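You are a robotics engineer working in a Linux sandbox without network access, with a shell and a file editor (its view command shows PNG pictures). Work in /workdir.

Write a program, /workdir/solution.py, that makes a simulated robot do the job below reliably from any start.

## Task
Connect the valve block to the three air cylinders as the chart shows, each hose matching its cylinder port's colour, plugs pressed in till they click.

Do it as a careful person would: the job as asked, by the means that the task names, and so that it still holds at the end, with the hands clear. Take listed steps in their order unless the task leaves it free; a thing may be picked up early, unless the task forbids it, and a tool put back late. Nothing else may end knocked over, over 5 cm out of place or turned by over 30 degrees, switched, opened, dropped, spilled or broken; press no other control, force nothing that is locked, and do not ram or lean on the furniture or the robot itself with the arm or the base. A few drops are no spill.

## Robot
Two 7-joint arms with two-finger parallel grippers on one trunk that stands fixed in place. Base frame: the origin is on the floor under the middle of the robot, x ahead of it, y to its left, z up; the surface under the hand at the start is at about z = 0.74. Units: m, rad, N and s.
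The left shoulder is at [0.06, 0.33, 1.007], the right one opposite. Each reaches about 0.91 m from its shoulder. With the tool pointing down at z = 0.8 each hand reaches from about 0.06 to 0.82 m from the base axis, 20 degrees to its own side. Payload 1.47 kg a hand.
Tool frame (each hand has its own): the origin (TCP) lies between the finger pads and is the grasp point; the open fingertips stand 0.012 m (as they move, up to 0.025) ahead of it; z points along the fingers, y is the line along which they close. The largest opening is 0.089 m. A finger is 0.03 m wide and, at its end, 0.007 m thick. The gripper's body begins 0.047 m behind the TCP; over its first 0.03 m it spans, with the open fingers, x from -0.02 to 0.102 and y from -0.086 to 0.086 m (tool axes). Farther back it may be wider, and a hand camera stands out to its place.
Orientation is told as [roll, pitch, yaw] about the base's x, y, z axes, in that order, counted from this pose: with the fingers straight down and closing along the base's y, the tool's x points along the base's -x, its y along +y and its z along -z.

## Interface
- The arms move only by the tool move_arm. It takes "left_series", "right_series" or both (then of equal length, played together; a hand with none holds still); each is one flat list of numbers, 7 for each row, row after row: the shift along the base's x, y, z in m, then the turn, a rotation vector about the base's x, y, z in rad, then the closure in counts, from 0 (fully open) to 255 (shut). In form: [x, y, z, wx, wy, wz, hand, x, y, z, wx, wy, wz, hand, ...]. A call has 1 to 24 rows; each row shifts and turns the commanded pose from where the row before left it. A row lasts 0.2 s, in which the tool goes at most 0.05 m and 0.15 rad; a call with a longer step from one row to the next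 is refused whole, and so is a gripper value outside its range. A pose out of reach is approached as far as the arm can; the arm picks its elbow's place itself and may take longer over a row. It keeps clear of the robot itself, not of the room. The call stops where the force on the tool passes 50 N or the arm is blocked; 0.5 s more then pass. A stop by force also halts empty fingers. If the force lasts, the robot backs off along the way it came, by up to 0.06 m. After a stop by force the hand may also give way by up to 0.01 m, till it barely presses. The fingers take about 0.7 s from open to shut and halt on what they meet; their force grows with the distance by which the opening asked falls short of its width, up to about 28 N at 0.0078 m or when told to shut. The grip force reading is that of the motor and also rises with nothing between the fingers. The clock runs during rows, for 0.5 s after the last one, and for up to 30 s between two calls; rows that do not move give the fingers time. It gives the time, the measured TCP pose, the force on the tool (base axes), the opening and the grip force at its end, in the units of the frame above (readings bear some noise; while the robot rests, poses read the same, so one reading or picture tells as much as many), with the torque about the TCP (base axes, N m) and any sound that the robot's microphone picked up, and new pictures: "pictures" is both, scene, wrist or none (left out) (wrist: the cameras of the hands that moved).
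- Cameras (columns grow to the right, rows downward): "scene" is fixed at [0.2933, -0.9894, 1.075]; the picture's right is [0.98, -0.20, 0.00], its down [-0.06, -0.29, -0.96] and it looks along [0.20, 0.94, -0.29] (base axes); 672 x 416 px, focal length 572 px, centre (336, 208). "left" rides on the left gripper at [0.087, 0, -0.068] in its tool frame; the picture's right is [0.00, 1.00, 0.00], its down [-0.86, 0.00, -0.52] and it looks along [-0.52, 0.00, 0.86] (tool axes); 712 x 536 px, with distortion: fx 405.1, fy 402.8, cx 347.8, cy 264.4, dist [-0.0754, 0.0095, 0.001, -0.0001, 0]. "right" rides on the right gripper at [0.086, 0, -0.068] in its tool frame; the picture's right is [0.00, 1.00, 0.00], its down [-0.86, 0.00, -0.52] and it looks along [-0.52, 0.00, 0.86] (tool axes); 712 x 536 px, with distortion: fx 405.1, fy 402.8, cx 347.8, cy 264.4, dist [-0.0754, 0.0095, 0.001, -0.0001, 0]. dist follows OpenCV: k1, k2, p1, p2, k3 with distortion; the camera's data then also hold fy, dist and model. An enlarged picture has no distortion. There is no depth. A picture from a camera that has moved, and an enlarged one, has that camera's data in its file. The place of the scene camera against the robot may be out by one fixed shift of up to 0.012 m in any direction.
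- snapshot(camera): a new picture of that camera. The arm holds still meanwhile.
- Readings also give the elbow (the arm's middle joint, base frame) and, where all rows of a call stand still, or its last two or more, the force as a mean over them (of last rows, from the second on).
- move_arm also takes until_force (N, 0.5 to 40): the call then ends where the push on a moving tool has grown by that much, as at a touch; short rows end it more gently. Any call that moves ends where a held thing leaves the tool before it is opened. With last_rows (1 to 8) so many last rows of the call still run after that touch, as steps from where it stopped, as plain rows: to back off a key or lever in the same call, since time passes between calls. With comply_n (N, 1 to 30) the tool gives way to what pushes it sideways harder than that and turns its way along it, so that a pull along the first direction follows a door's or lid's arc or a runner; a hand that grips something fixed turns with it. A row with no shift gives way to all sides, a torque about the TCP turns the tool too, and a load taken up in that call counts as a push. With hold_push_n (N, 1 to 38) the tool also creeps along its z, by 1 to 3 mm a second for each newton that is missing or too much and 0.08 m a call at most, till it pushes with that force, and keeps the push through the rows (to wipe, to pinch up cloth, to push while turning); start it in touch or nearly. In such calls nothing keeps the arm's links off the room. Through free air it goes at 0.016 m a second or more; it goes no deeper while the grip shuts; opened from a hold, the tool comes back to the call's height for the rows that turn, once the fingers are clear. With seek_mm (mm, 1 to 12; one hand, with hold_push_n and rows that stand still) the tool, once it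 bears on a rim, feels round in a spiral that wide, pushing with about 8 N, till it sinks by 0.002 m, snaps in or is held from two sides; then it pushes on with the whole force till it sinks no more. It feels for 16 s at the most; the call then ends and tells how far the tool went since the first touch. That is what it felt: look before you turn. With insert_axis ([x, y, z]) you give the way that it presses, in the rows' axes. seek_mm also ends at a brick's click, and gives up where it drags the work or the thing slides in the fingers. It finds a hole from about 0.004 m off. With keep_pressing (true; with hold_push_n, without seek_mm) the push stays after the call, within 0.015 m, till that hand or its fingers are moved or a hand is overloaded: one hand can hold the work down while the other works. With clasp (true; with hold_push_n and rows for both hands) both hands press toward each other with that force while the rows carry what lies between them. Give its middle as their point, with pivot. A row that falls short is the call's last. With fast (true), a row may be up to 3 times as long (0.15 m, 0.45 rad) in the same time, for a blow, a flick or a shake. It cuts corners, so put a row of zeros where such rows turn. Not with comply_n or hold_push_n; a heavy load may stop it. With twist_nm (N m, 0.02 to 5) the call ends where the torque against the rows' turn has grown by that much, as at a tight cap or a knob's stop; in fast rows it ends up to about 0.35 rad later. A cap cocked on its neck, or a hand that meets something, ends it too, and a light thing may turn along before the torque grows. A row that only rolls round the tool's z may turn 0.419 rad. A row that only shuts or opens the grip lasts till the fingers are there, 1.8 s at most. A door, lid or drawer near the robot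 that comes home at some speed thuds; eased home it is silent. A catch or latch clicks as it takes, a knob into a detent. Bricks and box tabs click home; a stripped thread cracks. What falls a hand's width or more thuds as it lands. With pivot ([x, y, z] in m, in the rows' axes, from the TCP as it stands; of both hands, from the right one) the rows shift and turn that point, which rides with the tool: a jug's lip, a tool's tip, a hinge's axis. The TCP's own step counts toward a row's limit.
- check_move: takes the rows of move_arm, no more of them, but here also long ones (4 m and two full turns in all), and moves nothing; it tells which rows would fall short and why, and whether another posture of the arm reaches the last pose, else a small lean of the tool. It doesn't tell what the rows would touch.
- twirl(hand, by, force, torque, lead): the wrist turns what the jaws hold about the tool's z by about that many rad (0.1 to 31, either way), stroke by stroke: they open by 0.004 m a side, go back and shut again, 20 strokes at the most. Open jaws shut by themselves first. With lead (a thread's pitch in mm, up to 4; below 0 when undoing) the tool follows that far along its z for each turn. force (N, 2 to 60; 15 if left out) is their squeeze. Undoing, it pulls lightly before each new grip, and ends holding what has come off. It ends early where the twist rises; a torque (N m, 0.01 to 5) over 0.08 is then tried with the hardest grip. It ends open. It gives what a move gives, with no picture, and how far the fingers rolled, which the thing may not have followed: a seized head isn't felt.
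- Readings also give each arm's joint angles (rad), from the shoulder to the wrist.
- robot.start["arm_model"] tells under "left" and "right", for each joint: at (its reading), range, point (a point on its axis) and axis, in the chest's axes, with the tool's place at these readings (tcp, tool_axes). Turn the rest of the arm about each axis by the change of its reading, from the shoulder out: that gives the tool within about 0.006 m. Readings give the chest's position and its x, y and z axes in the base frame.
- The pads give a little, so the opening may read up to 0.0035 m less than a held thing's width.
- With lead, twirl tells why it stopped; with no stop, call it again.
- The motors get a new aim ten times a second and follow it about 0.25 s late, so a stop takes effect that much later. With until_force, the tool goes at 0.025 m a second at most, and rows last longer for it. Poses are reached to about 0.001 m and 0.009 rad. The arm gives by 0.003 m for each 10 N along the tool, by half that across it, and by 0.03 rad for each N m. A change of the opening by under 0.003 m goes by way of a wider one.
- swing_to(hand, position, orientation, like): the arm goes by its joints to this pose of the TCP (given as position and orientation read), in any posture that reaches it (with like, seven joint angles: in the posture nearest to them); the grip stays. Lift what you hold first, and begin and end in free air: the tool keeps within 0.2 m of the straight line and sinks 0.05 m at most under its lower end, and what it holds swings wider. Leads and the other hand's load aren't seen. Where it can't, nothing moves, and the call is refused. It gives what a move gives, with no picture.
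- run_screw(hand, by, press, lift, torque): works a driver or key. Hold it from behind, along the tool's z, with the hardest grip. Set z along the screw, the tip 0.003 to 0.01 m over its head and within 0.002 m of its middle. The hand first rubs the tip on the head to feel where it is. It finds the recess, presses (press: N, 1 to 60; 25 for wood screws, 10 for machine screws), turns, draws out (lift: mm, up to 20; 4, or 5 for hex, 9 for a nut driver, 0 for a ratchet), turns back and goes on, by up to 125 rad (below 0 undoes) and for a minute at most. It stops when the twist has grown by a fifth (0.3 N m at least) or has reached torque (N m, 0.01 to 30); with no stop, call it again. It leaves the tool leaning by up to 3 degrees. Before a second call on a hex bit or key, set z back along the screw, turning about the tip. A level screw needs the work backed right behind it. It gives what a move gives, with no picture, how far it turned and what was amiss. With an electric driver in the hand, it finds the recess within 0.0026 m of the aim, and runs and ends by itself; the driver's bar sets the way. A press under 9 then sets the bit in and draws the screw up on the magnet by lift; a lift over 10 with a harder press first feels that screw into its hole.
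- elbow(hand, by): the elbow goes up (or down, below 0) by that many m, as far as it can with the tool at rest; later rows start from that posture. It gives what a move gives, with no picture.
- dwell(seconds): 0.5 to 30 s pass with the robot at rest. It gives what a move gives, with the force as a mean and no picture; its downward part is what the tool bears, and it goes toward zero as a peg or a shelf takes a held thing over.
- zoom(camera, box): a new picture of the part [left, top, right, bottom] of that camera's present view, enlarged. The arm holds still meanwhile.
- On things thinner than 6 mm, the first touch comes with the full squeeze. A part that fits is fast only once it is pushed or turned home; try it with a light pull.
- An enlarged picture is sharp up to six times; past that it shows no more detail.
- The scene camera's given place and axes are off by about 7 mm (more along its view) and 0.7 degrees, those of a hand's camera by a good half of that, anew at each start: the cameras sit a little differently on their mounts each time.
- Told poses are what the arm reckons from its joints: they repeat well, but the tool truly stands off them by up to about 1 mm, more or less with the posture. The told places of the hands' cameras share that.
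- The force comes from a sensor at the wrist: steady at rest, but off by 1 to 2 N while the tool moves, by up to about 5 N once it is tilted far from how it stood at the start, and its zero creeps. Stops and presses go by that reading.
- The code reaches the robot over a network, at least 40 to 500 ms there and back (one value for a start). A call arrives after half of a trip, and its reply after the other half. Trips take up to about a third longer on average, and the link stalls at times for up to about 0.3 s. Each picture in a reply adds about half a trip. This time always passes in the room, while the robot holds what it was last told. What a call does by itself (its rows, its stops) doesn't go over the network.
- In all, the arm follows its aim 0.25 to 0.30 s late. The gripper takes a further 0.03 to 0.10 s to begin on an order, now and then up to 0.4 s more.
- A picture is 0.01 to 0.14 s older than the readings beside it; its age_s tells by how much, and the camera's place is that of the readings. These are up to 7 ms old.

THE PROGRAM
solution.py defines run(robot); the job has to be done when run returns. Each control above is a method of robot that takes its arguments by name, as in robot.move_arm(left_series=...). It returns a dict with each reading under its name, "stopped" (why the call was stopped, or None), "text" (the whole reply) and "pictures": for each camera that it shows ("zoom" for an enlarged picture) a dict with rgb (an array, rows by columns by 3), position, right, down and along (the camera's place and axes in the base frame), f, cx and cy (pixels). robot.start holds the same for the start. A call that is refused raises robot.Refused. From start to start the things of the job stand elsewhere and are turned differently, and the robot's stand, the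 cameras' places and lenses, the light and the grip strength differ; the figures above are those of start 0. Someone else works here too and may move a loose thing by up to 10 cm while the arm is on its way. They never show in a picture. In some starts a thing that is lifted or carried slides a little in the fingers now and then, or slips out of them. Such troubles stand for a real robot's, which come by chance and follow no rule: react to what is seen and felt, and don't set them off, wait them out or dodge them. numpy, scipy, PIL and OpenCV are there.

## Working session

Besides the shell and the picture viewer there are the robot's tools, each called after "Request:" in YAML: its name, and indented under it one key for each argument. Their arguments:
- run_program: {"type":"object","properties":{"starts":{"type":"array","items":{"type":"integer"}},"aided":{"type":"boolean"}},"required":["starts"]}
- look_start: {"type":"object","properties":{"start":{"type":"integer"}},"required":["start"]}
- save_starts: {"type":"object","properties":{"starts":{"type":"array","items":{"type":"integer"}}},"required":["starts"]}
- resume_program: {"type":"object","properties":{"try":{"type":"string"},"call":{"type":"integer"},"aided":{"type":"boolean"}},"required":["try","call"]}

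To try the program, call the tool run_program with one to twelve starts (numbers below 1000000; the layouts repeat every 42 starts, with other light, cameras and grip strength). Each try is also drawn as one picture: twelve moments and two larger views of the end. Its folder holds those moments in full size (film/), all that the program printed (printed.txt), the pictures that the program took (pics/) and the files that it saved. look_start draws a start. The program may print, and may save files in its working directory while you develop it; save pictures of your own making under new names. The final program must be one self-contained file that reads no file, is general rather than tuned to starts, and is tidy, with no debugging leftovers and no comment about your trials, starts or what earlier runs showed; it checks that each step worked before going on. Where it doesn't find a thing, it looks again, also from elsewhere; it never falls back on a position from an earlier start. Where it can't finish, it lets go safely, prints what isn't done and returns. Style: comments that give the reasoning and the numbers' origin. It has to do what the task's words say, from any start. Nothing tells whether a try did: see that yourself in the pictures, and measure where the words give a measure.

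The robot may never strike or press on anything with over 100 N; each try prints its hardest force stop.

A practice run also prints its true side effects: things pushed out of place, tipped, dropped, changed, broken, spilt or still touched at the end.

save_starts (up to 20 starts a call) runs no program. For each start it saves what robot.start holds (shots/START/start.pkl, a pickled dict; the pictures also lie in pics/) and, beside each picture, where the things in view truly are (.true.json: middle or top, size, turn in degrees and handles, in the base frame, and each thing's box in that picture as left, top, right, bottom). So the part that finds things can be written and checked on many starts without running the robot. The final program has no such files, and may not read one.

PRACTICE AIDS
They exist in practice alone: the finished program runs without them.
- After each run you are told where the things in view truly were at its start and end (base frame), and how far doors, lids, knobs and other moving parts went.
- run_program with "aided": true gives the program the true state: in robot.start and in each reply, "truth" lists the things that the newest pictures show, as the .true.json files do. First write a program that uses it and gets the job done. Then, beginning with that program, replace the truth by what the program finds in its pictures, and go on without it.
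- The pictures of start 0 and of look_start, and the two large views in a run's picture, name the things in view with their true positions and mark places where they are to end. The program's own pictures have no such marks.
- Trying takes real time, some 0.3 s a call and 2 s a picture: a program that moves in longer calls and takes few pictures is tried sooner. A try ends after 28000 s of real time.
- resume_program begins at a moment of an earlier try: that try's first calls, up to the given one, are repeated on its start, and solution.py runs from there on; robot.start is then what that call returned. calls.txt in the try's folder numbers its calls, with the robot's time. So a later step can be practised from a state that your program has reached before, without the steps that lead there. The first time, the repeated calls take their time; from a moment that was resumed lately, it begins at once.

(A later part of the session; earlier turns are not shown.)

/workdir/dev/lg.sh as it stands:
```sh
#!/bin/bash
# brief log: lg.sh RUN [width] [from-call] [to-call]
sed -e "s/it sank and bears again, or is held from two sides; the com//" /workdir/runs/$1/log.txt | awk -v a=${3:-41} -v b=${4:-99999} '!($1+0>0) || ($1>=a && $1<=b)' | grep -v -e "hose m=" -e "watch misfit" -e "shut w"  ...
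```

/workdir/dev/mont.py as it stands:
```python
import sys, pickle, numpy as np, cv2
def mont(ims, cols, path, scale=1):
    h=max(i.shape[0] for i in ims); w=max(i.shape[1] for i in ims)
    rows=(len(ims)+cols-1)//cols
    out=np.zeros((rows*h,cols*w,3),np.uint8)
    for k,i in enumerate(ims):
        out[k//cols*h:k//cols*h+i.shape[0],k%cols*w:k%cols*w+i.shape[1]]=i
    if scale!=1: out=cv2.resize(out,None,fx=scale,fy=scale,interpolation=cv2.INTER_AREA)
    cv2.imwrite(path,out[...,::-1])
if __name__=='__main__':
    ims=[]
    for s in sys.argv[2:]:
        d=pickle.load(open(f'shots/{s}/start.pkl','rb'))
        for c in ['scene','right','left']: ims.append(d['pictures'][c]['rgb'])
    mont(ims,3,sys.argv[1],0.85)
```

```bash
cd /workdir/dev; sed -n 1,400p p/h_job.py
```

```text
# ---------------------------------------------------------------- the job

class Job:
    """Looks, takes the one step that is due, and looks again, till the chart is met."""

    def __init__(self, robot):
        link, self.room = Link(robot), Room()
        left, right = Arm(link, self.room, "left"), Arm(link, self.room, "right")
        left.other, right.other = right, left
        self.arms = {"blue": left, "red": right}    # each takes the hoses that lie on its side
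        self.wanted = []                    # the chart's hoses as (colour, first port, second port)
        self.joined = set()                 # those of them that were seen to be in, as one hose
        self.given_up = []                  # those for which no hose could be freed
        self.seated = {}                    # the colour of the plug that has clicked into a port
        self.proud = {}                     # how far a plug was last seen to be short of home
        self.hoses = {colour: [] for colour in COLOURS}
        self.views = {}                     # of each colour whose hoses were not touched since
        self.cleared = 0                    # how often a hose was lifted off the fixture
        self.caught = []                    # the plugs' tips, each time that a hose would not lift
        self.fumbles = 0                    # how many grips on a plug have failed in a row
        self.tries = collections.Counter()  # for each port, the steps spent on bringing a plug
        self.seizures = collections.Counter()   # and the tries at gripping the plug that is in it

    # ------------------------------------------------------------ the survey

    def first_sight(self, sights, read):
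        """Try each (eye, target) with either hand till the picture can be read."""
        for (eye, target), arm, azimuth in itertools.product(sights, self.arms.values(), (0, 25, -25)):
            pose = Camera.pose(np.array(eye), np.array(target), azimuth)
            try:
                arm.other.park()
                joints = arm.free_posture(pose)
                if joints is not None:
                    arm.travel(joints)
                    view = arm.picture()
                    return view, read(view)
            except Trouble:
                continue
        raise Trouble("the valve block or the chart was not found")

    def survey(self):
        """Find the fixture and the chart, calibrate both cameras on the ports, read the chart."""
        room = self.room
        room.clear()
        for arm in self.arms.values():
            arm.grip(OPENING)
        _, place = self.first_sight([((x, y, 1.22), (x + 0.08, y, PORT_Z))
                                     for y in (0.05, 0.2, -0.1) for x in (0.52, 0.42)], find_fixture)
        room.add_fixture(*place)
        room.add_box((0.27, -2, 0), (2, 2, 1.02))       # the chart stands somewhere in here
        chart_view, chart = self.first_sight(
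            [(room.place(x, y, 1.15), room.place(0.36, y, 0.87))
             for x in (0.0, 0.06) for y in (0.08, -0.08, 0.24)], Chart)
        self.furnish(place, chart)
        ports, views = np.array(list(room.ports.values())), []
        for arm in self.arms.values():
            # Near and far views tell a camera's shift from its turn.
            arm.other.park()
            views += arm.tour(arm.viewpoints(ports, 5, (0.2, 0.27), 50)
                              + arm.viewpoints(ports, 3, (0.38, 0.48)))
        place = calibrate(views, place)
        chart_view.aim()
        chart = Chart(chart_view)
        self.furnish(place, chart)
        order = chart.cylinder_order(views, room)
        lines = [(colour, valve, order[cylinder]) for colour, valve, cylinder in chart.hoses]
        # Each arm serves the ports that are farthest from it first, while the way is still free.
        # Of a hose's two ports the nearer comes first, so that its other plug stays on the table.
        lines.sort(key=lambda line: (self.arms[line[0]].side * PORTS[line[0], line[2]][1],
                                     COLOURS.index(line[0])))
        self.wanted = [(colour, *sorted([("valve", valve), (colour, cylinder)],
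                                        key=lambda key: -self.arms[colour].side * PORTS[key][1]))
                       for colour, valve, cylinder in lines]

    def furnish(self, place, chart):
        self.room.clear()
        self.room.add_fixture(*place)
        self.room.add_chart(chart.corner, chart.axes, chart.WIDTH, chart.HEIGHT)

    # ------------------------------------------------------------ looking at the hoses

    def all_hoses(self):
        return [hose for colour in COLOURS for hose in self.hoses[colour]]

    def hose_at(self, key):
        return next((hose for hose in self.hoses[self.seated[key]] if key in hose.ports), None)

    def field(self, side):
        """Points over that side of the table and in the space where connected hoses arch."""
        table = itertools.product(np.linspace(-.13, .33, 8), side * np.linspace(.04, .53, 9), [.75])
        arches = itertools.product((-.02, .08, .18), (-.12, 0, .12), (.81, .88, .95))
        points = np.array([self.room.place(*point) for point in (*table, *arches)])
        return points[self.room.gaps(points) > 0.005]

    def look(self, colour):
        """Find the hoses of that colour, with more views for as long as something is unclear."""
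        arm = self.arms[colour]
        arm.other.park()
        known = [hose.course[::6] for hose in self.hoses[colour]]
        views = arm.tour(arm.viewpoints(np.concatenate([self.field(arm.side)] + known), 6, (.38, .52)))
        if len(views) < 3:
            raise Trouble(f"the {arm.name} camera could not be brought round the table")
        earlier = self.hoses[colour]
        for attempt in range(3):
            self.note_empty_ports(views)
            seated = self.standing_plugs(colour)
            loose = find_plugs(views, self.room, colour, seated)[:7 - len(seated)]
            hoses = find_hoses(views, self.room, seated + loose,
                               lambda first, second: self.expected(first, second, earlier))
            unclear = [hose for hose in hoses if len(hose.plugs) < 2 or (hose.ports and hose.margin < 8)]
            pressing = len(hoses) < 3 or any(hose.ports for hose in unclear)
            if attempt == 2 or not (pressing or (unclear and attempt == 0)):
                break
            if len(hoses) < 3:
                arm = arm if attempt == 0 else arm.other
                arm.other.park()
                views += arm.tour(arm.viewpoints(self.field(arm.side), 4, (0.4, 0.55)))
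            else:
                points = np.concatenate([self.whereabouts(hose) for hose in unclear])
                middle = (points.min(0) + points.max(0)) / 2
                views += arm.tour(arm.viewpoints(points, 3, (0.28, 0.45), 35),
                                  middle, norm(points - middle).max() + 0.02)
        self.hoses[colour], self.views[colour] = hoses, views
        self.joined |= {line for line in self.wanted for hose in hoses
                        if set(line[1:]) == set(hose.ports) and hose.margin > 20}
        # The same views show how the connected hoses of the other colour stand by now.
        other = OPPOSITE[colour]
        if other not in self.views:
            arches = find_hoses(views, self.room, self.standing_plugs(other),
                                lambda first, second: self.expected(first, second, []))
            self.hoses[other] = arches + [hose for hose in self.hoses[other] if not hose.ports]
        self.note_obstacles()
        for view in views:
            view.fields.clear()             # they are large, and made anew when needed

    def whereabouts(self, hose):
        """Points along a hose and, if a plug is missing, round where its course ends."""
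        around = hose.course[-1] + np.random.default_rng(0).normal(0, 0.03, (40, 3))
        around = around[self.room.gaps(around) > 0.003] if len(hose.plugs) < 2 else around[:0]
        return np.concatenate([hose.course[::5], around[:15]])

    def standing_plugs(self, colour):
        return [standing(self.room, colour, key) for key in self.seated if self.seated[key] == colour]

    def note_empty_ports(self, views):
        """A plug has come out again if it is not seen while the port's hole is."""
        for key, colour in list(self.seated.items()):
            if rise_in_port(views, self.room, colour, key)[1] > 1.5 and sum(
                    np.isfinite(port_pixel(view, key[0], self.room.ports[key])[0]) for view in views) > 1:
                self.note_empty(key)

    def note_empty(self, key):
        del self.seated[key]
        self.joined = {line for line in self.joined if key not in line}

    def note_obstacles(self):
        points = np.concatenate([np.zeros((0, 3))] + [hose.course[::2] for hose in self.all_hoses()])
        self.room.hoses = points[points[:, 2] > PORT_Z + 0.015]
        self.room.posts = np.reshape([self.room.ports[key] + BARREL_L * Z for key in self.seated],
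                                     (-1, 3))

    def expected(self, first, second, earlier):
        """What speaks for two plugs sharing a hose apart from the pictures, in units of cost."""
        if first.port or second.port:
            return sum(60 if line in self.joined else 12 for line in self.wanted
                       if set(line[1:]) == {first.port, second.port})
        for hose in earlier:
            if sum(norm(plug.tip - old.tip) < 0.006 for plug in (first, second) for old in hose.plugs) == 2:
                return min(hose.margin, 12)
        # A hose that has not been used lies in a U with its plugs side by side.
        apart = first.middle() - second.middle()
        return 6 * (first.way @ second.way > 0.98 and abs(norm(apart) - 0.047) < 0.006
                    and abs(apart @ first.way) < 0.008)

    def obstacles(self, hose=None, plug=None, point=None):
        """The plugs and the hoses as spheres, less what is to be gripped: the plug, and its
        hose round the point. Without a point, all that is loose of that hose is left out."""
        solid = [p.spheres() for colour in COLOURS for p in self.standing_plugs(colour)]
        soft = [NO_SPHERES]
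        for other in self.all_hoses():
            if other is not hose or point is not None:
                solid += [p.spheres() for p in other.plugs if p is not plug and not p.port]
                spheres = other.spheres()
                soft.append(spheres[norm(spheres[:, :3] - point) > 0.04] if other is hose else spheres)
        return np.concatenate([NO_SPHERES] + solid), np.concatenate(soft)

    # ------------------------------------------------------------ deciding

    def missing(self):
        """The chart's hoses that are not in yet, or whose two plugs are not of one hose."""
        def crossed(first, second):
            hose = self.hose_at(first) if self.seated[first] in self.views else None
            return hose and second not in hose.ports and len(hose.plugs) == 2 and hose.margin > 8

        return [line for line in self.wanted if line not in self.given_up
                and (not self.seated.keys() >= set(line[1:]) or crossed(*line[1:]))]

    def step(self):
        """Do the next thing; True once all is done and has been seen to be so."""
        if not self.wanted:
            return self.survey()
        missing = self.missing()
        for colour in COLOURS:
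            due = not missing or colour == missing[0][0] or not self.hoses[colour]
            if due and colour not in self.views:
                return self.look(colour)
        if not missing:
            return self.check_seats()
        colour, first, second = missing[0]
        loose = [hose for hose in self.all_hoses() if not hose.ports and self.catches(hose) < 3]
        for hose in loose:
            if self.catches(hose) or (self.cleared < 6 and self.lies_on_fixture(hose)):
                if hose.colour not in self.views:
                    return self.look(hose.colour)
                self.cleared += 1
                return self.shift(hose, hose.plugs[0], HOSE_L / 2)
        if first in self.seated and second in self.seated:
            return self.pull_out(second)
        if second in self.seated:
            first, second = second, first
        if first in self.seated:
            hose = self.hose_at(first)
            if len(hose.ports) == 2:
                return self.pull_out(next(key for key in hose.ports if key != first))
            if len(hose.plugs) < 2 or self.tries[second] >= 5:
                del self.tries[second]      # the free end is not to be had: begin this hose anew
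                return self.pull_out(first, again=True)
            return self.connect([(hose, next(plug for plug in hose.plugs if not plug.port))], second)
        ends = [(hose, plug) for hose in loose if hose.colour == colour for plug in hose.plugs]
        if ends:
            return self.connect(ends, first)
        stuck = [hose for hose in self.hoses[colour] if self.catches(hose)]
        if len(stuck) > sum(line[0] == colour for line in self.given_up):
            self.given_up.append(missing[0])
            raise Trouble(f"a {colour} hose is stuck fast")
        del self.views[colour]
        raise Trouble(f"no loose {colour} hose was found")

    def catches(self, hose):
        """How often the hose could not be lifted from where it lies. After three times it is
        left alone, since more force would tear it."""
        return max(sum(norm(plug.tip - tip) < 0.015 for tip in self.caught) for plug in hose.plugs)

    def lies_on_fixture(self, hose):
        ports = np.array(list(self.room.ports.values()))
        points = np.concatenate([hose.course] + [plug.spheres()[:, :3] for plug in hose.plugs])
        return norm(points[points[:, 2] > PORT_Z - 0.004][:, None] - ports).min(initial=9) < 0.03

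    def connect(self, ends, key):
        """Bring the best of these ends (hose, plug) into the port, or else to a better place."""
        colour, side = ends[0][0].colour, self.arms[ends[0][0].colour].side

        def awkward(end):
            # A hose on top of it would be carried off, and those nearer the fixture be swept up.
            hose, plug = end
            return (4 * sum(hose.lies_under(other) for other in self.all_hoses())
                    + 8 * side * self.room.local(plug.tip)[1] + 3 * (len(hose.plugs) < 2)
                    + 6 * side * self.room.local(hose.course)[:, 1].mean())

        options = []
        self.tries[key] += 1
        for arm, extra in ((self.arms[colour], 0), (self.arms[colour].other, 2.5)):
            # A grip's angle is as good as the best way into the port that it leaves.
            ways = {angle: entry[0] for angle in ANGLES for entry in
                    entries(arm, in_hand(colour, angle), key, *self.obstacles(ends[0][0]))[:1]}
            angles = {angle: (angle - ANGLES[0]) / 20 + 1.5 * (cost - min(ways.values()))
                      for angle, cost in ways.items()}
            for hose, plug in ends:
                found = grips(arm, plug, angles, BEHIND, BITES, *self.obstacles(hose, plug, plug.at(.04)))
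                options += [(awkward((hose, plug)) + extra + cost, arm, hose, plug, pose, joints)
                            for cost, pose, joints in found[:3]]
            if options:
                break
        best = min(ends, key=awkward)
        # A little chance keeps a grip that fails from being tried again and again.
        option = min(options, key=lambda option: option[0] + arm.chance.uniform(0, 0.2), default=None)
        if option is None or option[0] > awkward(best) + 2 + self.tries[key] or self.fumbles >= 2:
            self.fumbles = 0
            return self.shift(*best, 0.012)
        _, arm, hose, plug, pose, joints = option
        self.fumbles += 1
        held = self.take_plug(arm, plug, pose, joints)
        self.fumbles = 0
        self.deliver(arm, hose, held, key)

    # ------------------------------------------------------------ handling

    def take_plug(self, arm, plug, pose, joints):
        """Grip and lift a loose plug, after a last look; gives it in the tool frame."""
        views = self.views.pop(plug.colour)
        arm.other.park()
        arm.travel(joints)
        near = arm.close_up(plug.middle(), 0.04)
        fresh = fit_plug(views + [near] * 3, plug, sinking(self.room), 0.001, 0.05)
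        if plug_misfit([near], plug.colour, fresh.tip[None], fresh.way[None])[0, 0] > 1.6:
            raise Trouble("the plug is no longer where it was")
        fresh = levelled(fresh)
        spin = turn(np.cross(plug.way, fresh.way))
        position, axes = fresh.middle() + spin @ (pose[0] - plug.middle()), spin @ pose[1]
        position[2] += max(0.001 - self.room.gaps(position + OUTLINE @ axes.T).min(), 0)
        self.close_on(arm, position, axes)
        if abs(arm.width() - 2 * BARREL_R) > 0.003:
            arm.grip(OPENING)
            raise Trouble("the fingers did not close on the barrel")
        held = fresh.seen_from(arm.pose())
        arm.slide(arm.pose()[0] + 0.05 * Z, until_force=8)
        return centred(held)

    def close_on(self, arm, position, axes):
        arm.slide(position + 0.02 * Z, axes)
        arm.slide(position, axes, step=0.005, until_force=7)
        if norm(arm.pose()[0] - position) > 0.004:
            raise Trouble("the fingers met something on their way down")
        arm.grip(0)

    def carry(self, arm, held, anchor, joints):
        """Bring the hand with a held end to that posture.

        A hose that a port holds has to stay within its reach. A loose one is first drawn up over
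        the middle of its side of the table. That frees it from its neighbours and sets its other
        plug down away from the table's edge and from the piston rods, under which it would jam.
        The hand comes down again before it nears the fixture, so as not to drag that plug along."""
        def wish(position, axes):
            tip, tail = (position + axes @ held.at(behind) for behind in (0, 0.08))
            cost = 100 * np.maximum(0.05 - self.room.gaps(tip), 0)
            cost += 400 * np.maximum(0.03 - norm(tip[:, None] - self.room.posts).min(1, initial=9), 0)
            if anchor is not None:
                cost += 600 * np.maximum(norm(tail - anchor - 0.07 * Z) - 0.26, 0)
            return cost

        side, via = self.arms[held.colour].side, []
        if anchor is None:
            via.append(self.room.place(arm.chance.uniform(0.08, 0.12), 0.3 * side, 1.1))
            if side * self.room.local(arm.forward(joints)[0][0])[1] < 0.16:
                via.append(self.room.place(0.0, 0.24 * side, 0.89))
        if arm.holds():
            arm.travel(joints, via, wish)
        if not arm.holds():
            raise Trouble("the hose slipped out of the fingers")

    def anchor(self, hose):
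        """The place of the port that holds the other end of a hose in the hand, if any."""
        return next((self.room.ports[key] for key in hose.ports if key in self.seated), None)

    def deliver(self, arm, hose, held, key):
        """Press the held plug into the port; if that fails, lay it down for a new grip."""
        self.forget(hose)
        try:
            found = entries(arm, held, key, *self.obstacles())
            if not found:
                raise Trouble("there is no way into the port with this grip")
            _, azimuth, joints = found[0]
            self.carry(arm, held, self.anchor(hose), joints)
            self.press_in(arm, held, key, azimuth)
        except Trouble:
            if arm.holds():
                arm.other.park()
                self.lay_down(arm, held, self.anchor(hose))
            raise

    def forget(self, hose):
        """A hose in the hand is no longer where it was seen, and may drag others along."""
        self.views.clear()
        self.hoses[hose.colour] = [other for other in self.hoses[hose.colour] if other is not hose]
        self.note_obstacles()

    def press_in(self, arm, held, key, azimuth):
        """From the outer point: hover over the port, have the other hand's camera measure the
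        plug, press till it clicks, let go. The hand ends at the outer point in any case."""
        port, outer, usual, depth = self.room.ports[key], arm.pose(), held, 0
        try:
            for offset in SEARCH:
                held = self.hover(arm, held, key, azimuth)
                if not -0.002 < depth < HOLDING:    # a hose may have lain under pin or barrel
                    self.sweep(arm, held, port, azimuth)
                aim = port + about(Z, azimuth) @ offset + 0.0015 * Z
                arm.slide(*upright(held, aim, azimuth), step=0.01)
                clicked, depth = self.press(arm, held)
                astray = norm((held.carried(arm.pose()).tip - port)[:2])
                if not clicked and depth > HOLDING and astray < 0.004:
                    # The port holds the plug by now, so the fingers can take it anew.
                    held = usual
                    arm.grip(OPENING)
                    arm.slide(*upright(held, port - min(depth, LATCH) * Z, azimuth), until_force=6)
                    arm.grip(0)
                    clicked, depth = self.press(arm, held)
                if clicked:
                    self.seated[key], self.tries[key], self.seizures[key] = held.colour, 0, 0
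                    return self.let_go(arm)
                arm.slide(arm.pose()[0] + (depth + HOVER) * Z, step=0.01)
            raise Trouble("the plug did not click in")
        finally:
            self.note_obstacles()
            self.withdraw(arm, outer)

    def hover(self, arm, held, key, azimuth):
        """Stand the plug over its port; gives it in the tool frame as it is measured there."""
        port = self.room.ports[key]
```

```bash
cd /workdir/dev; sed -n '401,$p' p/h_job.py
```

```text
        for _ in range(4):
            pose = upright(held, port + HOVER * Z, azimuth)
            arm.slide(*pose, until_force=6)
            if norm(arm.pose()[0] - pose[0]) > 0.005 or not arm.holds():
                raise Trouble("the plug did not get over its port")
            before, held = held, self.measure(arm, held)
            position, axes = upright(held, port - LATCH * Z, azimuth)
            if (self.room.gaps(position + OUTLINE @ axes.T).min() < -0.002
                    or not entries(arm, held, key, *self.obstacles(), [azimuth], LATCH)):
                break
            if norm(held.tip - before.tip) < 0.004 and held.way @ before.way > np.cos(0.1):
                return held                 # else measure again after the large correction
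        raise Trouble("the plug has slid too far in the fingers")

    def sweep(self, arm, held, port, azimuth):
        """Push hoses away from the port with the pin, in a spiral just over the surface."""
        angles = np.linspace(0, 4 * np.pi, 25)
        spiral = 0.009 * np.minimum(angles / 6, 1) * np.exp(1j * angles)
        arm.slide(*upright(held, port + 0.002 * Z, azimuth), until_force=3)
        arm.rows([(step.real, step.imag, 0, 0, 0, 0) for step in np.diff(spiral)], until_force=5)

    def press(self, arm, held):
        """Push the plug down a row at a time; gives whether it clicked and how deep its pin is.

        The arm gives about 1 mm for each N here. A pin that meets the chamfer slides in under
        5 N if the hand yields sideways, the latch takes about 12 N, and 15 N bring the plug home."""
        start, rest, force, clicked = arm.pose()[0], arm.force(), np.zeros(3), False
        for _ in range(20):
            reply = arm.rows([(*0.0006 * force[:2], -0.003, 0, 0, 0)])
            clicked |= bool(re.search(r"heard:.*(snap|click)", reply["text"]))
            force, depth = arm.force() - rest, PORT_Z - held.carried(arm.pose()).tip[2]
            if (force[2] > (15 if clicked else 7 if depth < 0.0035 else 22) or depth > PIN_L + 0.006
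                    or norm((arm.pose()[0] - start)[:2]) > 0.006):
                break
        arm.rows([(*0.0006 * force[:2], 0.0006 * force[2], 0, 0, 0)])       # take the load off
        return clicked, depth

    def withdraw(self, arm, outer):
        """Back to the outer pose and, with empty fingers, farther out from among the hoses."""
        rest, farther = arm.force(), (outer[0] - 0.06 * outer[1][:, 2], outer[1])
        stopped = arm.slide(*outer, until_force=6)["stopped"]
        joints = None if stopped or arm.holds() else arm.solve(farther, arm.joints())
        if joints is not None and arm.gaps(*arm.shapes(joints))[0] > 0.02:
            stopped = arm.slide(*farther, until_force=6)["stopped"]
        if stopped:
            arm.unhook(rest)

    def let_go(self, arm):
        """Open, and draw back along the fingers till they are clear of the plug."""
        arm.grip(OPENING)
        position, axes = arm.pose()
        arm.slide(position - 0.035 * axes[:, 2])

    def measure(self, arm, held):
        """The held plug as the other hand's camera shows it from the side, in the tool frame."""
        pose, watcher, fits = arm.pose(), arm.other, []
        guess, across = held.carried(pose), pose[1][:, 1]

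        def penalty(tips, ways):            # the pads keep the barrel in their middle plane
            off = (tips - Plug.MIDDLE * ways - pose[0]) @ across
            return 0.04 * ((off / 0.0007) ** 2 + (ways @ across / 0.03) ** 2
                           + (norm(tips - guess.tip) / 0.01) ** 2 + (norm(ways - guess.way) / 0.2) ** 2)

        pin, blockers = guess.at(np.array([0, 0.008, 0.016])), np.concatenate(self.obstacles())
        blockers[:, 3] += 0.004
        for attempt in range(4):
            views = []
            if attempt:
                views = watcher.tour(watcher.viewpoints(pin, 1, (0.22, 0.48), 10,
                                                        1e3 * np.outer(across, across), blockers),
                                     pin[2], 0.04)
            elif Camera.shows(watcher.pose(), pin).all() and norm(watcher.pose()[0] - pin[0]) < 0.42:
                views = [watcher.close_up(pin[2], 0.04)]
            for view in views:
                if abs(view.axes[:, 2] @ across) > 0.4:
                    plug = fit_plug([view.overlook(OPPOSITE[held.colour])], guess, penalty, 0.004, 0.2, 20)
                    fits.append(plug)
                    if plug.misfit < 1.4 and (view.inside("brass", plug.at(np.array([.002, .005]))) > 0.001).all():
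                        return centred(plug.seen_from(pose))
                # Something hides the pin, so the next line of sight has to be another.
                blockers = np.vstack([blockers, (*pin[1] + 0.1 * unit(view.position - pin[1]), 0.025)])
        plug = min(fits, key=lambda plug: plug.misfit, default=guess)
        if plug.misfit > 1.6 or not arm.holds():
            raise Trouble("the plug is not where the fingers should hold it")
        return centred(plug.seen_from(pose))

    def shift(self, hose, plug, distance):
        """Take plug or hose, about that far from the barrel's face and in whatever way there is
        room for, and lay that end where it is easy to grip."""
        colour, options = hose.colour, []
        course = np.concatenate([plug.at(PIN_L + STEP * np.arange(6)), hose.course_from(plug)])
        del self.views[colour]
        # Where a port holds the other end, only the last third can be lifted clear and carried.
        last = min(6 + int(HOSE_L / 3 / STEP) if hose.ports else 99, len(course) - 3)
        for arm in (self.arms[colour], self.arms[colour].other):
            for index in sorted([2, 4, *range(9, last, 2)], key=lambda k: abs(k * STEP - distance)):
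                way = unit(course[index - 2] - course[index + 2])
                piece = Plug(colour, course[index] + (PIN_L + 0.015) * way, way)
                taken, bites = (plug, BITES + (0.002,)) if index < 6 else (None, HOSE_BITES)
                found = grips(arm, piece, {90: 0, 70: 1, 110: 1}, 0, bites, *self.obstacles(hose, taken, course[index]))
                extra = 10 * abs(index * STEP - distance) + (taken is None) + arm.chance.uniform(0, 0.5)
                options += [(cost + extra, arm, index, pose, joints) for cost, pose, joints in found[:1]]
                if sum(option[0] < 3 for option in options) == 5:
                    break
            if options:
                break
        else:
            if hose.ports:
                return self.pull_out(hose.ports[0], again=True)
            raise Trouble(f"a {colour} hose cannot be reached")
        _, arm, index, (position, axes), joints = min(options, key=lambda option: option[0])
        arm.other.park()
        arm.travel(joints)
        if arm.close_up(course[index], 0.04).inside(colour, course[index]) < -0.004:
            raise Trouble("the hose is no longer where it was")
        # The hose is so thin that the fingertips have to go right down to the table.
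        if course[index][2] < TABLE + 0.005:
            position[2] += TABLE - 0.001 - (position + OUTLINE @ axes.T)[:, 2].min()
        self.close_on(arm, position, axes)
        held = Plug(colour, plug.tip, plug.tip - course[index]).seen_from(arm.pose())
        self.forget(hose)
        lifted = arm.pose()[0] + norm(held.tip) * Z
        if arm.slide(lifted, until_force=6 + 5 * self.catches(hose))["stopped"]:
            self.caught += [end.tip for end in hose.plugs if not hose.ports]
            arm.slide(position, axes, until_force=6)
            arm.grip(OPENING)
            raise Trouble("the hose is caught somewhere")
        self.lay_down(arm, held, self.anchor(hose))

    def lay_down(self, arm, held, anchor):
        """Lay the held end on a free part of the table, trailing out what hangs from the hand."""
        reach, refusals = norm(held.tip), 0
        for goal in resting_places(self.arms[held.colour], held.colour, reach, anchor,
                                   np.concatenate(self.obstacles())):
            position, axes = level(held, goal)
            above = position + max(reach - 0.06, 0) * goal.way + (reach + 0.02) * Z, axes
            joints = arm.free_posture(above, brushing=True)
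            if (joints is None or arm.solve((position, axes), joints) is None
                    or self.room.gaps(position + OUTLINE @ axes.T).min() < 0.001):
                continue
            try:
                self.carry(arm, held, anchor, joints)
            except Refusal:
                refusals += 1
                if refusals < 4:
                    continue
                raise
            arm.slide(position, axes, until_force=6)
            arm.grip(OPENING)
            arm.slide(arm.pose()[0] + 0.05 * Z)
            return
        raise Trouble("there is no place to lay the hose down")

    def seize(self, key, rise=0.0):
        """Grip the plug that stands in the port, coming as the hand leaves after pressing one in.

        Gives the arm, the plug in its tool frame and the outer pose."""
        colour, options = self.seated[key], []
        solid, soft = self.obstacles()
        solid = solid[norm((solid[:, :3] - self.room.ports[key])[:, :2]) > 0.001]
        self.seizures[key] += 1
        for arm, angle in itertools.product(self.arms.values(), ANGLES):
            held = in_hand(colour, angle, 0.009)        # high enough to pass over a lying hose
            # Each failure leaves more to chance, so that another way is tried.
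            options += [(cost + arm.chance.uniform(0, self.seizures[key] - 0.9), arm, held, *way)
                        for cost, *way in entries(arm, held, key, solid, soft)]
        if not options:
            raise Trouble("a plug in its port cannot be reached")
        _, arm, held, azimuth, joints = min(options, key=lambda option: option[0])
        self.views.pop(colour, None)
        arm.other.park()
        arm.travel(joints)
        outer = arm.pose()
        position, axes = upright(held, standing(self.room, colour, key, rise).tip, azimuth)
        arm.slide(position - 0.035 * axes[:, 2], axes, until_force=8)
        arm.slide(position, axes, until_force=9)
        if norm(arm.pose()[0] - position) > 0.005:
            self.withdraw(arm, outer)
            raise Trouble("the fingers did not get round the plug")
        arm.grip(0)
        return arm, held, outer

    def pull_out(self, key, again=False):
        """Take a plug out of its port and lay it down, or draw its hose out and put it in again."""
        hose = self.hose_at(key)
        arm, held, outer = self.seize(key)
        arm.slide(arm.pose()[0] + (PIN_L + HOVER) * Z, step=0.005, until_force=25)
        self.note_empty(key)
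        self.forget(hose)
        self.withdraw(arm, outer)
        if again:
            self.deliver(arm, hose, held, key)
        else:
            self.lay_down(arm, held, self.anchor(hose))

    def side_views(self, arm, keys, count):
        """Enlarged pictures of the plugs in these ports, from where their heights show best."""
        sleeves = np.array([self.room.ports[key] + (BARREL_L + SLEEVE_L / 2) * Z for key in keys])
        blockers = np.concatenate(self.obstacles())
        blockers = blockers[norm((blockers[:, None, :3] - sleeves)[..., :2]).min(1) > 0.01]
        arm.other.park()
        stops = arm.viewpoints(sleeves, count, (0.26, 0.45), 18, np.diag([1e3, 1e3, 0]), blockers)
        return arm.tour(stops, sleeves.mean(0), 0.11)

    def check_seats(self):
        """Look closely at every plug, and press again one that stands proud of its port: a tug at
        its hose can draw it up by 3 mm. The heights are read to about 0.5 mm."""
        views, keys = [], list(self.seated)
        plugs = [(self.room.ports[key], self.seated[key]) for key in keys]
        for arm in self.arms.values():
            views += self.side_views(arm, sorted(keys, key=lambda key: -arm.side * PORTS[key][1])[:7], 3)
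        for index, key in enumerate(keys):
            rises = sleeve_rises(views, plugs)[index]
            if not len(rises) or np.median(rises) > 0.0015:
                views += self.side_views(self.arms["blue" if PORTS[key][1] >= 0 else "red"], [key], 2)
        self.note_empty_ports(views)
        self.proud = {key: np.median(rises) for key, rises in zip(keys, sleeve_rises(views, plugs))
                      if key in self.seated and len(rises) and np.median(rises) > 0.0015}
        if self.missing():
            self.views.clear()
            return False
        for key, rise in self.proud.items():
            if self.seizures[key] < (3 if rise < 0.003 else 8):
                arm, held, outer = self.seize(key, rise)
                self.press(arm, held)
                self.let_go(arm)
                self.withdraw(arm, outer)
                return False
        return True

    def come_clear(self):
        """Let go of whatever is held, low over the table beside the fixture, and raise the hands."""
        for arm in self.arms.values():
            if arm.holds():
                x, y, z = self.room.local(arm.pose()[0])
                if abs(y) < 0.2:
                    arm.slide(self.room.place(min(x, 0.05), 0.22 * arm.side, max(z, 0.86)), until_force=4)
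                arm.slide(arm.pose()[0] * (1, 1, 0) + TABLE * Z, until_force=4)
            if arm.closure == 255:
                arm.grip(OPENING)
            position, axes = arm.pose()
            if self.room.gaps(position + OUTLINE @ axes.T).min() < 0.025:
                arm.slide(position + 0.04 * Z, until_force=10)


def port_name(key):
    kind, index = key
    return f"valve port {index + 1}" if kind == "valve" else f"{kind} port {index + 1} from the left"


def run(robot):
    job, last_trouble = Job(robot), None
    # Without mishaps the job takes about 30 steps: a look before each of the twelve plugs.
    for _ in range(120):
        try:
            job.come_clear()
            if job.step():
                break
        except Trouble as trouble:
            last_trouble = trouble
        except (ArithmeticError, LookupError, ValueError, cv2.error) as error:
            last_trouble = f"the pictures made no sense ({error})"
            job.views.clear()
    else:
        print(f"Not finished or not checked; the last trouble was that {last_trouble}.")
    for colour, *ports in job.missing() + job.given_up:
        print(f"Not done: the {colour} hose between", " and ".join(map(port_name, ports)))
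    for key, rise in job.proud.items():
        print(f"The plug in {port_name(key)} may stand {1000 * rise:.0f} mm short of home.")
    for action in (job.come_clear, *(arm.park for arm in job.arms.values())):
        try:
            action()
        except Trouble as trouble:
            print("A hand may not be clear:", trouble)
```

```bash
cd /workdir/dev; cat off.py | head -80; cat log.py | head -160; ./lg.sh 037_start79 200 630 670
```

```text
"Offline replay of a logged run."
import sys,glob,json,pickle,time,re; sys.path.insert(0,'/workdir/dev')
from core import *
from mont import mont
np.set_printoptions(precision=4,suppress=True,linewidth=200)
def load(f):
    p=json.load(open(f[:-4]+'.json')); p['rgb']=cv2.imread(f)[...,::-1].copy(); return p
class Fake:
    class Refused(Exception): pass
    def __init__(s): s.start=pickle.load(open('/workdir/shots/0/start.pkl','rb'))
class Run:
    def __init__(s,run):
        s.dir=f'/workdir/runs/{run}'; F={int(f.split('/')[-1].split('_')[0]):f for f in glob.glob(s.dir+'/pics/*.png')}
        s.all=M=[json.loads(l) for l in open(s.dir+'/meta.jsonl')]; s.M=[m for m in M if 'n' in m]
        for m,n in zip(s.M,sorted(n for n in F if n>0)): m['file']=F[n]
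        s.by={m['n']:m for m in s.M}
        robot=Fake()
        for m in M:
            if 'model' in m: robot.start['arm_model']=m['model']; robot.start['chest position']=m['chest']
        s.job=Job(robot); s.room=s.job.room; s.arm={a.name:a for a in s.job.arms.values()}; s.link=s.arm['left'].link
        for c in M:
            if 'cal' in c:
                for h,e,k in zip(('left','right'),c['cal'][1:],c['cast']): s.arm[h].camera.error=np.array(e); s.arm[h].camera.cast=k
                s.room.clear(); s.room.add_fixture(*c['cal'][0]); s.room.add_chart(np.array(c['chart'][0]),np.array(c['chart'][1]),Chart.WIDTH,Chart.HEIGHT)
        s.looks=[m for m in M if 'look' in m]
        if len(s.arm['left'].camera.error)==13:
            import os
            c=[c for c in M if 'cal' in c][-1]; f=s.dir+'/cal14.pkl'
            for a in s.arm.values(): a.camera.error=np.zeros(14)
            if not os.path.exists(f):
                place=calibrate([s.view(m['n']) for m in s.M if m['tag']=='survey'][2:],np.array(c['cal'][0])); pickle.dump((place,[a.camera.error for a in s.arm.values()]),open(f,'wb'))
            place,E=pickle.load(open(f,'rb'))
            for a,e in zip(s.arm.values(),E): a.camera.error=e
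            s.room.clear(); s.room.add_fixture(*place); s.room.add_chart(np.array(c['chart'][0]),np.array(c['chart'][1]),Chart.WIDTH,Chart.HEIGHT)
    def at(s,n):
        "State as of picture n (readings) and the last look before it"
        m=s.by[max(k for k in s.by if k<=n)]; s.link.readings.update(m['r'])
        L=[l for l in s.looks if l['upto']<=n]
        if L:
            l=L[-1]; j=s.job; j.seated={(a,b):c for a,b,c in l['seated']}; j.hoses={c:[] for c in COLOURS}
            for h in l['hoses']:
                P=[Plug(c,t,w,tuple(p) if p else None) for c,t,w,p in h['plugs']]; j.hoses[P[0].colour].append(Hose(P,np.array(h['course']),h['margin']))
            j.note_obstacles()
        return s.job
    def view(s,n):
        m=s.by[n]; s.link.readings.update(m['r']); p=load(m['file']); v=s.arm[m['camera']].view(p); v.n=n
        v.rgb=p['rgb'] if p.get('dist') is None else cv2.undistort(p['rgb'],v.lens,np.array(p['dist'])); return v
    def look_ns(s,k):
        l=s.looks[k]; return [m['n'] for m in s.M if m['n']<=l['upto'] and m['tag']=='look'][-l['views']:]
    def truth(s,ns):
        P=[]
        for n in ns:
            T=s.by[n]['r'].get('truth') or []; T=T['things'] if isinstance(T,dict) else T; h=None
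            for t in T:
                if 'plug' in t['name']:
                    a=np.radians(t['yaw']-90); d=np.radians(90-t['tilt']); u=np.array([np.cos(a)*np.cos(d),np.sin(a)*np.cos(d),-np.sin(d)])
                    p=Plug(t['name'].split()[0],np.array(t['centre'])+0.021*u,u); p.hose=h; p.raw=t
                    if all(norm(p.at(.021)-o.at(.021))>0.004 for o in P): P.append(p)
                else: h=np.array(t['centre'])
        return P
def draw(v,plugs=(),curves=()):
    im=v.rgb.copy()
    for k,c in enumerate(curves): cv2.polylines(im,[(v.project(c)[0]*4).astype(np.int32)],False,[(0,255,0),(255,255,0),(0,255,255),(255,0,255),(255,255,255),(255,128,0)][k%6],1,cv2.LINE_AA,2)
    for p in plugs:
        a,b=(v.project(p.at(np.array([0,.05])))[0]*4).astype(int); cv2.line(im,tuple(map(int,a)),tuple(map(int,b)),(255,255,255),1,cv2.LINE_AA,2); cv2.circle(im,tuple(map(int,a)),8,(0,255,0),-1,cv2.LINE_AA,2)
    cv2.putText(im,str(v.n),(5,25),0,0.9,(255,255,0),2)
    return im


# ======== development logging (not part of the final program)
import builtins, time, json, traceback, sys
_f=open('log.txt','a'); _meta=open('meta.jsonl','a'); NC=[0]; STACK=['']; LK=[None]
np.set_printoptions(precision=4,suppress=True,linewidth=220)
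def log(*a): builtins.print('%4d %6.1f'%(NC[0],LK[0].readings['t'] if LK[0] else 0),' '*len(STACK),*a,file=_f); _f.flush()
def meta(**k): _meta.write(json.dumps(k,default=lambda o:o.tolist())+'\n'); _meta.flush()
def things():
    T=LK[0].readings.get('truth'); return (T['things'] if isinstance(T,dict) else T) or []
def near_truth(p):
    T=[t for t in things() if 'plug' in t['name']]
    if not T: return ''
    t=min(T,key=lambda t:norm(p.at(.021)-t['centre'])); return 'err %s tilt %d/%d'%(np.round((p.at(.021)-t['centre'])*1e3,1),t['tilt'],np.degrees(np.arccos(abs(p.way[2]))))
_call=Link.call; PR=[]
def call(s,control,**kw):
    if LK[0] is None: meta(model=s.robot.start['arm_model'],chest=s.robot.start['chest position'])
    LK[0]=s; q0=[s.readings[h+'_joint angles'] for h in('left','right')]
    try: r=_call(s,control,**kw)
    except Refusal as e:
        log('REFUSED',str(e)[:60],kw.get('hand'),np.round(q0[kw.get('hand')=='right'],2),np.round(kw.get('like',0),2)); meta(swing=kw,q0=q0,q1=None,tag=STACK[-1]); raise
    NC[0]+=1
    if control=='swing_to':
        q1=r[kw['hand']+'_joint angles']; meta(swing=kw,q0=q0,q1=q1,tag=STACK[-1],call=NC[0])
        if np.abs(np.array(q1)-kw['like']).max()>0.35: log('POSTURE',np.round(q1,2),np.round(kw['like'],2))
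        if norm(np.array(r[kw['hand']+'_position'])-kw['position'])>0.009: log('EARLY',np.round(r[kw['hand']+'_position'],3),'for',np.round(kw['position'],3))
    if control in('snapshot','zoom'): meta(n=NC[0],tag=STACK[-1],camera=kw['camera'],r={k:v for k,v in s.readings.items() if k not in('pictures','text','arm_model') and 'times' not in k})
    heard=[l for l in r['text'].split('\n') if 'heard' in l]
    h=kw.get('hand') or ('left' if 'left_series' in kw else 'right')
    if STACK[-1]=='press': PR.append((r[h+'_position'][2],r[h+'_contact_force'],'S' if heard else ''))
    elif r['stopped'] or heard: log('STOP',control,(r['stopped'] or '')[:170],heard,r.get(h+'_contact_force'))
    return r
Link.call=call
def P(p): return p if not isinstance(p,Plug) else '<%s %s %s %.2f>'%(p.port or '',np.round(p.middle(),3),np.round(p.way,2),p.misfit)
def wrap(name,before=None,after=None):
    f=getattr(Job,name)
    def g(s,*a,**k):
        if before: log(name,before(s,*a))
        STACK.append(name)
        try: r=f(s,*a,**k)
        except Trouble as e:
            if name=='step': log('TROUBLE',e)
            raise
        finally: STACK.pop()
        if after: after(s,r,*a)
        return r
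    setattr(Job,name,g)
def scene(s,P0=None,half=0.3):
    sc=LK[0].robot.start['pictures']['scene']; d=(s.room.place(0.08,0,0.86) if P0 is None else P0)-sc['position']; z=d@sc['along']; u=sc['cx']+sc['f']*(d@sc['right'])/z; v=sc['cy']+sc['f']*(d@sc['down'])/z
    w=min(335,max(56,sc['f']*half/z)); h=w*0.618; u=np.clip(u,w,672-w); v=np.clip(v,h,416-h); STACK.append('scene'); LK[0].call('zoom',camera='scene',box=[int(x) for x in(u-w,v-h,u+w,v+h)]); STACK.pop()
_furnish=Job.furnish
def furnish(s,place,chart):
    _furnish(s,place,chart); meta(cal=[place]+[a.camera.error for a in s.arms.values()],cast=[None if a.camera.cast is None else [float(x) for x in a.camera.cast] for a in s.arms.values()],chart=[chart.corner,chart.axes]); log('furnish',place,chart.corner-s.room.origin)
Job.furnish=furnish
def surveyed(s,r):
    for a in s.arms.values(): log(np.round(a.camera.error*1e3,1))
    log(s.wanted)
def looked(s,r,c):
    meta(look=c,upto=NC[0],views=len(s.views[c]),seated=[[*k,v] for k,v in s.seated.items()],hoses=[dict(plugs=[[p.colour,p.tip,p.way,p.port] for p in h.plugs],course=np.round(h.course,4),margin=h.margin) for h in s.all_hoses()])
    for h in s.hoses[c]:
        if len(h.ports)==1: log('  free end',h.ports,[(np.round(s.room.local(p.middle()),2).tolist(),np.round(p.way,1).tolist()) for p in h.plugs if not p.port])
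    for h in s.hoses[c]: log('  hose m=%.0f'%h.margin,*[P(p) for p in h.plugs],'under' if any(h.lies_under(o) for o in s.all_hoses()) else '','top %.2f'%h.course[:,2].max())
    if s.seated: log('  rises',' '.join('%s%d:%.1f/%.1f'%(k[0][0],k[1],*(np.array(rise_in_port(s.views[c],s.room,v,k))*[1e3,1])) for k,v in s.seated.items()))
wrap('step'); wrap('survey',after=surveyed); wrap('look',lambda s,c:c,looked)
wrap('connect',lambda s,e,k:(len(e),k))
wrap('take_plug',lambda s,a,p,pose,q:(a.name,P(p),'angle %.0f'%np.degrees(np.arccos(p.way@pose[1][:,2])),np.round(q,1)),lambda s,r,a,*_:log('  held',np.round(r.tip*1e3,1),np.round(r.way,2),'w',a.width()))
wrap('close_on',after=lambda s,r,a,*_:log('  shut w',a.width(),'F',a.reading('contact_force')))
wrap('press_in',lambda s,a,h,k,az:(k,az,np.round(a.joints(),1)),lambda s,*_:scene(s))
wrap('measure',after=lambda s,r,a,h:log('  measured d',np.round((r.tip-h.tip)*1e3,1),'dpitch %.1f'%np.degrees(np.cross(h.way,r.way)[1]),near_truth(r.carried(a.pose()))))
_press=Job.press
def press(s,a,h):
    PR.clear(); F0=a.force(); p0=a.pose(); STACK.append('press')
    try: r=_press(s,a,h)
    finally: STACK.pop()
    t=h.carried(a.pose()).tip; k=min(s.room.ports,key=lambda k:norm(s.room.ports[k]-t)); e=s.room.ports[k]-t; y=a.pose()[1][:,1]
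    log('  PRESS',a.name,r[0],'depth %.1f'%(r[1]*1e3),'off along %.1f across %.1f'%(e@np.cross(y,Z)*1e3,e@y*1e3),'Fend',np.round(a.force()-F0,1),'|',' '.join('%.0f/%.0f%s'%((p0[0][2]-z)*1e3,f[2]-F0[2],c) for z,f,c in PR))
    if not r[0]: scene(s,t,0.1)
    return r
Job.press=press
wrap('let_go',lambda s,a:scene(s,a.pose()[0]+0.05*Z,0.25) or '')
wrap('shift',lambda s,h,p,d:(h.colour,P(p),d)); wrap('lay_down',lambda s,a,h,an:(a.name,np.round(h.tip,3)),lambda s,r,a,*_:(log('  laid',a.pose()[0]),scene(s,a.pose()[0])))
wrap('side_views',lambda s,a,k,c:k if len(k)==1 else ''); wrap('sweep',lambda s,*a:''); wrap('seize',lambda s,*a:a); wrap('pull_out',lambda s,k:k); wrap('check_seats',lambda s:'')
_fit=fit_plug
def fit_plug(views,guess,*a):
    p=_fit(views,guess,*a)
    if STACK[-1]=='take_plug': log('  refit',np.round((p.tip-guess.tip)*1e3,1),'%.2f'%p.misfit,np.round(plug_misfit(views[-1:],p.colour,p.tip[None],p.way[None])[0,0],2),near_truth(p))
    if STACK[-1]=='measure': log('  watch misfit %.2f'%p.misfit,'sight',np.round(views[-1].axes[:,2],2),'%.2f'%norm(views[-1].position-p.tip))
    return p
_sr=sleeve_rises
def sleeve_rises(views,plugs):
    r=_sr(views,plugs); s=' '.join('%.1f/%d'%(np.median(x)*1e3,len(x)) if len(x) else '-' for x in r)
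    if s!=SR[0]: log('  sleeves',s); SR[0]=s
    return r
SR=['']; FE=[]
_slide=Arm.slide
def feel(s,q,limit):
    F0=s.force(); q0=s.joints(); G=[]
    def slide(s,*a,**k):
        r=_slide(s,*a,**k); G.append(s.link_gaps(s.shapes(s.joints())[2])[0]); return r
    Arm.slide=slide
    try: r=_feel(s,q,limit)
    finally: Arm.slide=_slide
    FE.append('%d/%.0f/%.0f'%(len(G),min(G)*1e3,norm(s.force()-F0)))
    if min(G)<0.008: log('  NEAR %.3f'%min(G),np.round(q0,2),np.round(q,2))
    return r
_feel=Arm.feel; Arm.feel=feel
_unhook=Arm.unhook
def unhook(s,rest):
    p,ax=s.pose(); F,T=s.force(),s.reading('ft_torque'); log('  UNHOOK?',s.name,np.round(s.room.local(p),2),np.round(F-rest,1)); first=[]
    def slide(s,*a,**k):
        r=_slide(s,*a,**k)
        if not first:
            first.append(1); f,t=F-s.force(),T-s.reading('ft_torque'); log('    pull',np.round(f@ax,1),'misses',np.round(norm(np.cross(s.HOOKS@ax.T,f)-t)/norm(f),3))
        return r
    Arm.slide=slide
    try: r=_unhook(s,rest)
    finally: Arm.slide=_slide
    if r: log('    UNHOOKED',np.round(s.room.local(s.pose()[0]),2),np.round(s.pose()[1][:,2],2),np.round(s.force(),1),*FE); FE.clear(); scene(s)
    return r
Arm.unhook=unhook
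_travel=Arm.travel
def travel(s,q,*a):
    FE.clear(); t=LK[0].readings['t'] if LK[0] else 0
    try: return _travel(s,q,*a)
    except Trouble as e: log('  travel:',e,np.round(s.room.local(s.pose()[0]),2),'to',np.round(s.room.local(s.forward(q)[0][0]),2)); raise
    finally:
        if FE: log('  felt',s.name,'%.0fs'%(LK[0].readings['t']-t),*FE)
Arm.travel=travel
_step=Job.step; LIMIT=globals().get('LIMIT',70); TR=[0,0]
class Enough(Exception): pass
def step(s):
    TR[1]+=1
    if TR[1]>LIMIT or TR[0]>35: raise Enough()
    try: return _step(s)
    except Trouble: TR[0]+=1; raise
    except Exception: TR[0]+=5; log('CRASH',traceback.format_exc()); raise
Job.step=step
_run=run
def run(robot):
    t=time.time()
    try: _run(robot); log('END real %d s'%(time.time()-t))
    except Enough: log('ENOUGH real %d s'%(time.time()-t))
    except Exception: log('CRASH',traceback.format_exc())
 643 1316.8 PRESS right True depth 12.8 off along 0.2 across -0.3 Fend [6.6 2.2 2.4] | 4/1 6/2 9/3 10/5 11/8 12/10 16/9S 16/12 17/15 16/2
 649 1327.5 look red
 649 1327.5 travel: the left arm has no free way there [-0.09 -0.05 0.93] to [-0.27 0.38 1.1 ]
 650 1334.0 travel: the left arm has no free way there [-0.09 -0.05 0.93] to [-0.27 0.38 1.1 ]
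 650 1334.0 TROUBLE the left arm has no free way there
 650 1334.0 look red
 650 1334.0 travel: the left arm has no free way there [-0.09 -0.05 0.93] to [-0.27 0.38 1.1 ]
 650 1334.0 travel: the left arm has no free way there [-0.09 -0.05 0.93] to [-0.27 0.38 1.1 ]
 650 1334.0 TROUBLE the left arm has no free way there
 650 1334.0 look red
 650 1334.0 travel: the left arm has no free way there [-0.09 -0.05 0.93] to [-0.27 0.38 1.1 ]
 650 1334.0 travel: the left arm has no free way there [-0.09 -0.05 0.93] to [-0.27 0.38 1.1 ]
 650 1334.0 TROUBLE the left arm has no free way there
 650 1334.0 look red
 650 1334.0 travel: the left arm has no free way there [-0.09 -0.05 0.93] to [-0.27 0.38 1.1 ]
 667 1383.6 free end [(red, 2)] [([0.17, -0.27, 0.75], [-0.5, -0.8, -0.0])]
 667 1383.6 connect (1, (valve, 4))
 667 1383.6 shift (red, < [ 0.746 -0.326 0.747] [-0.54 -0.84 -0. ] 0.66>, 0.012)
```

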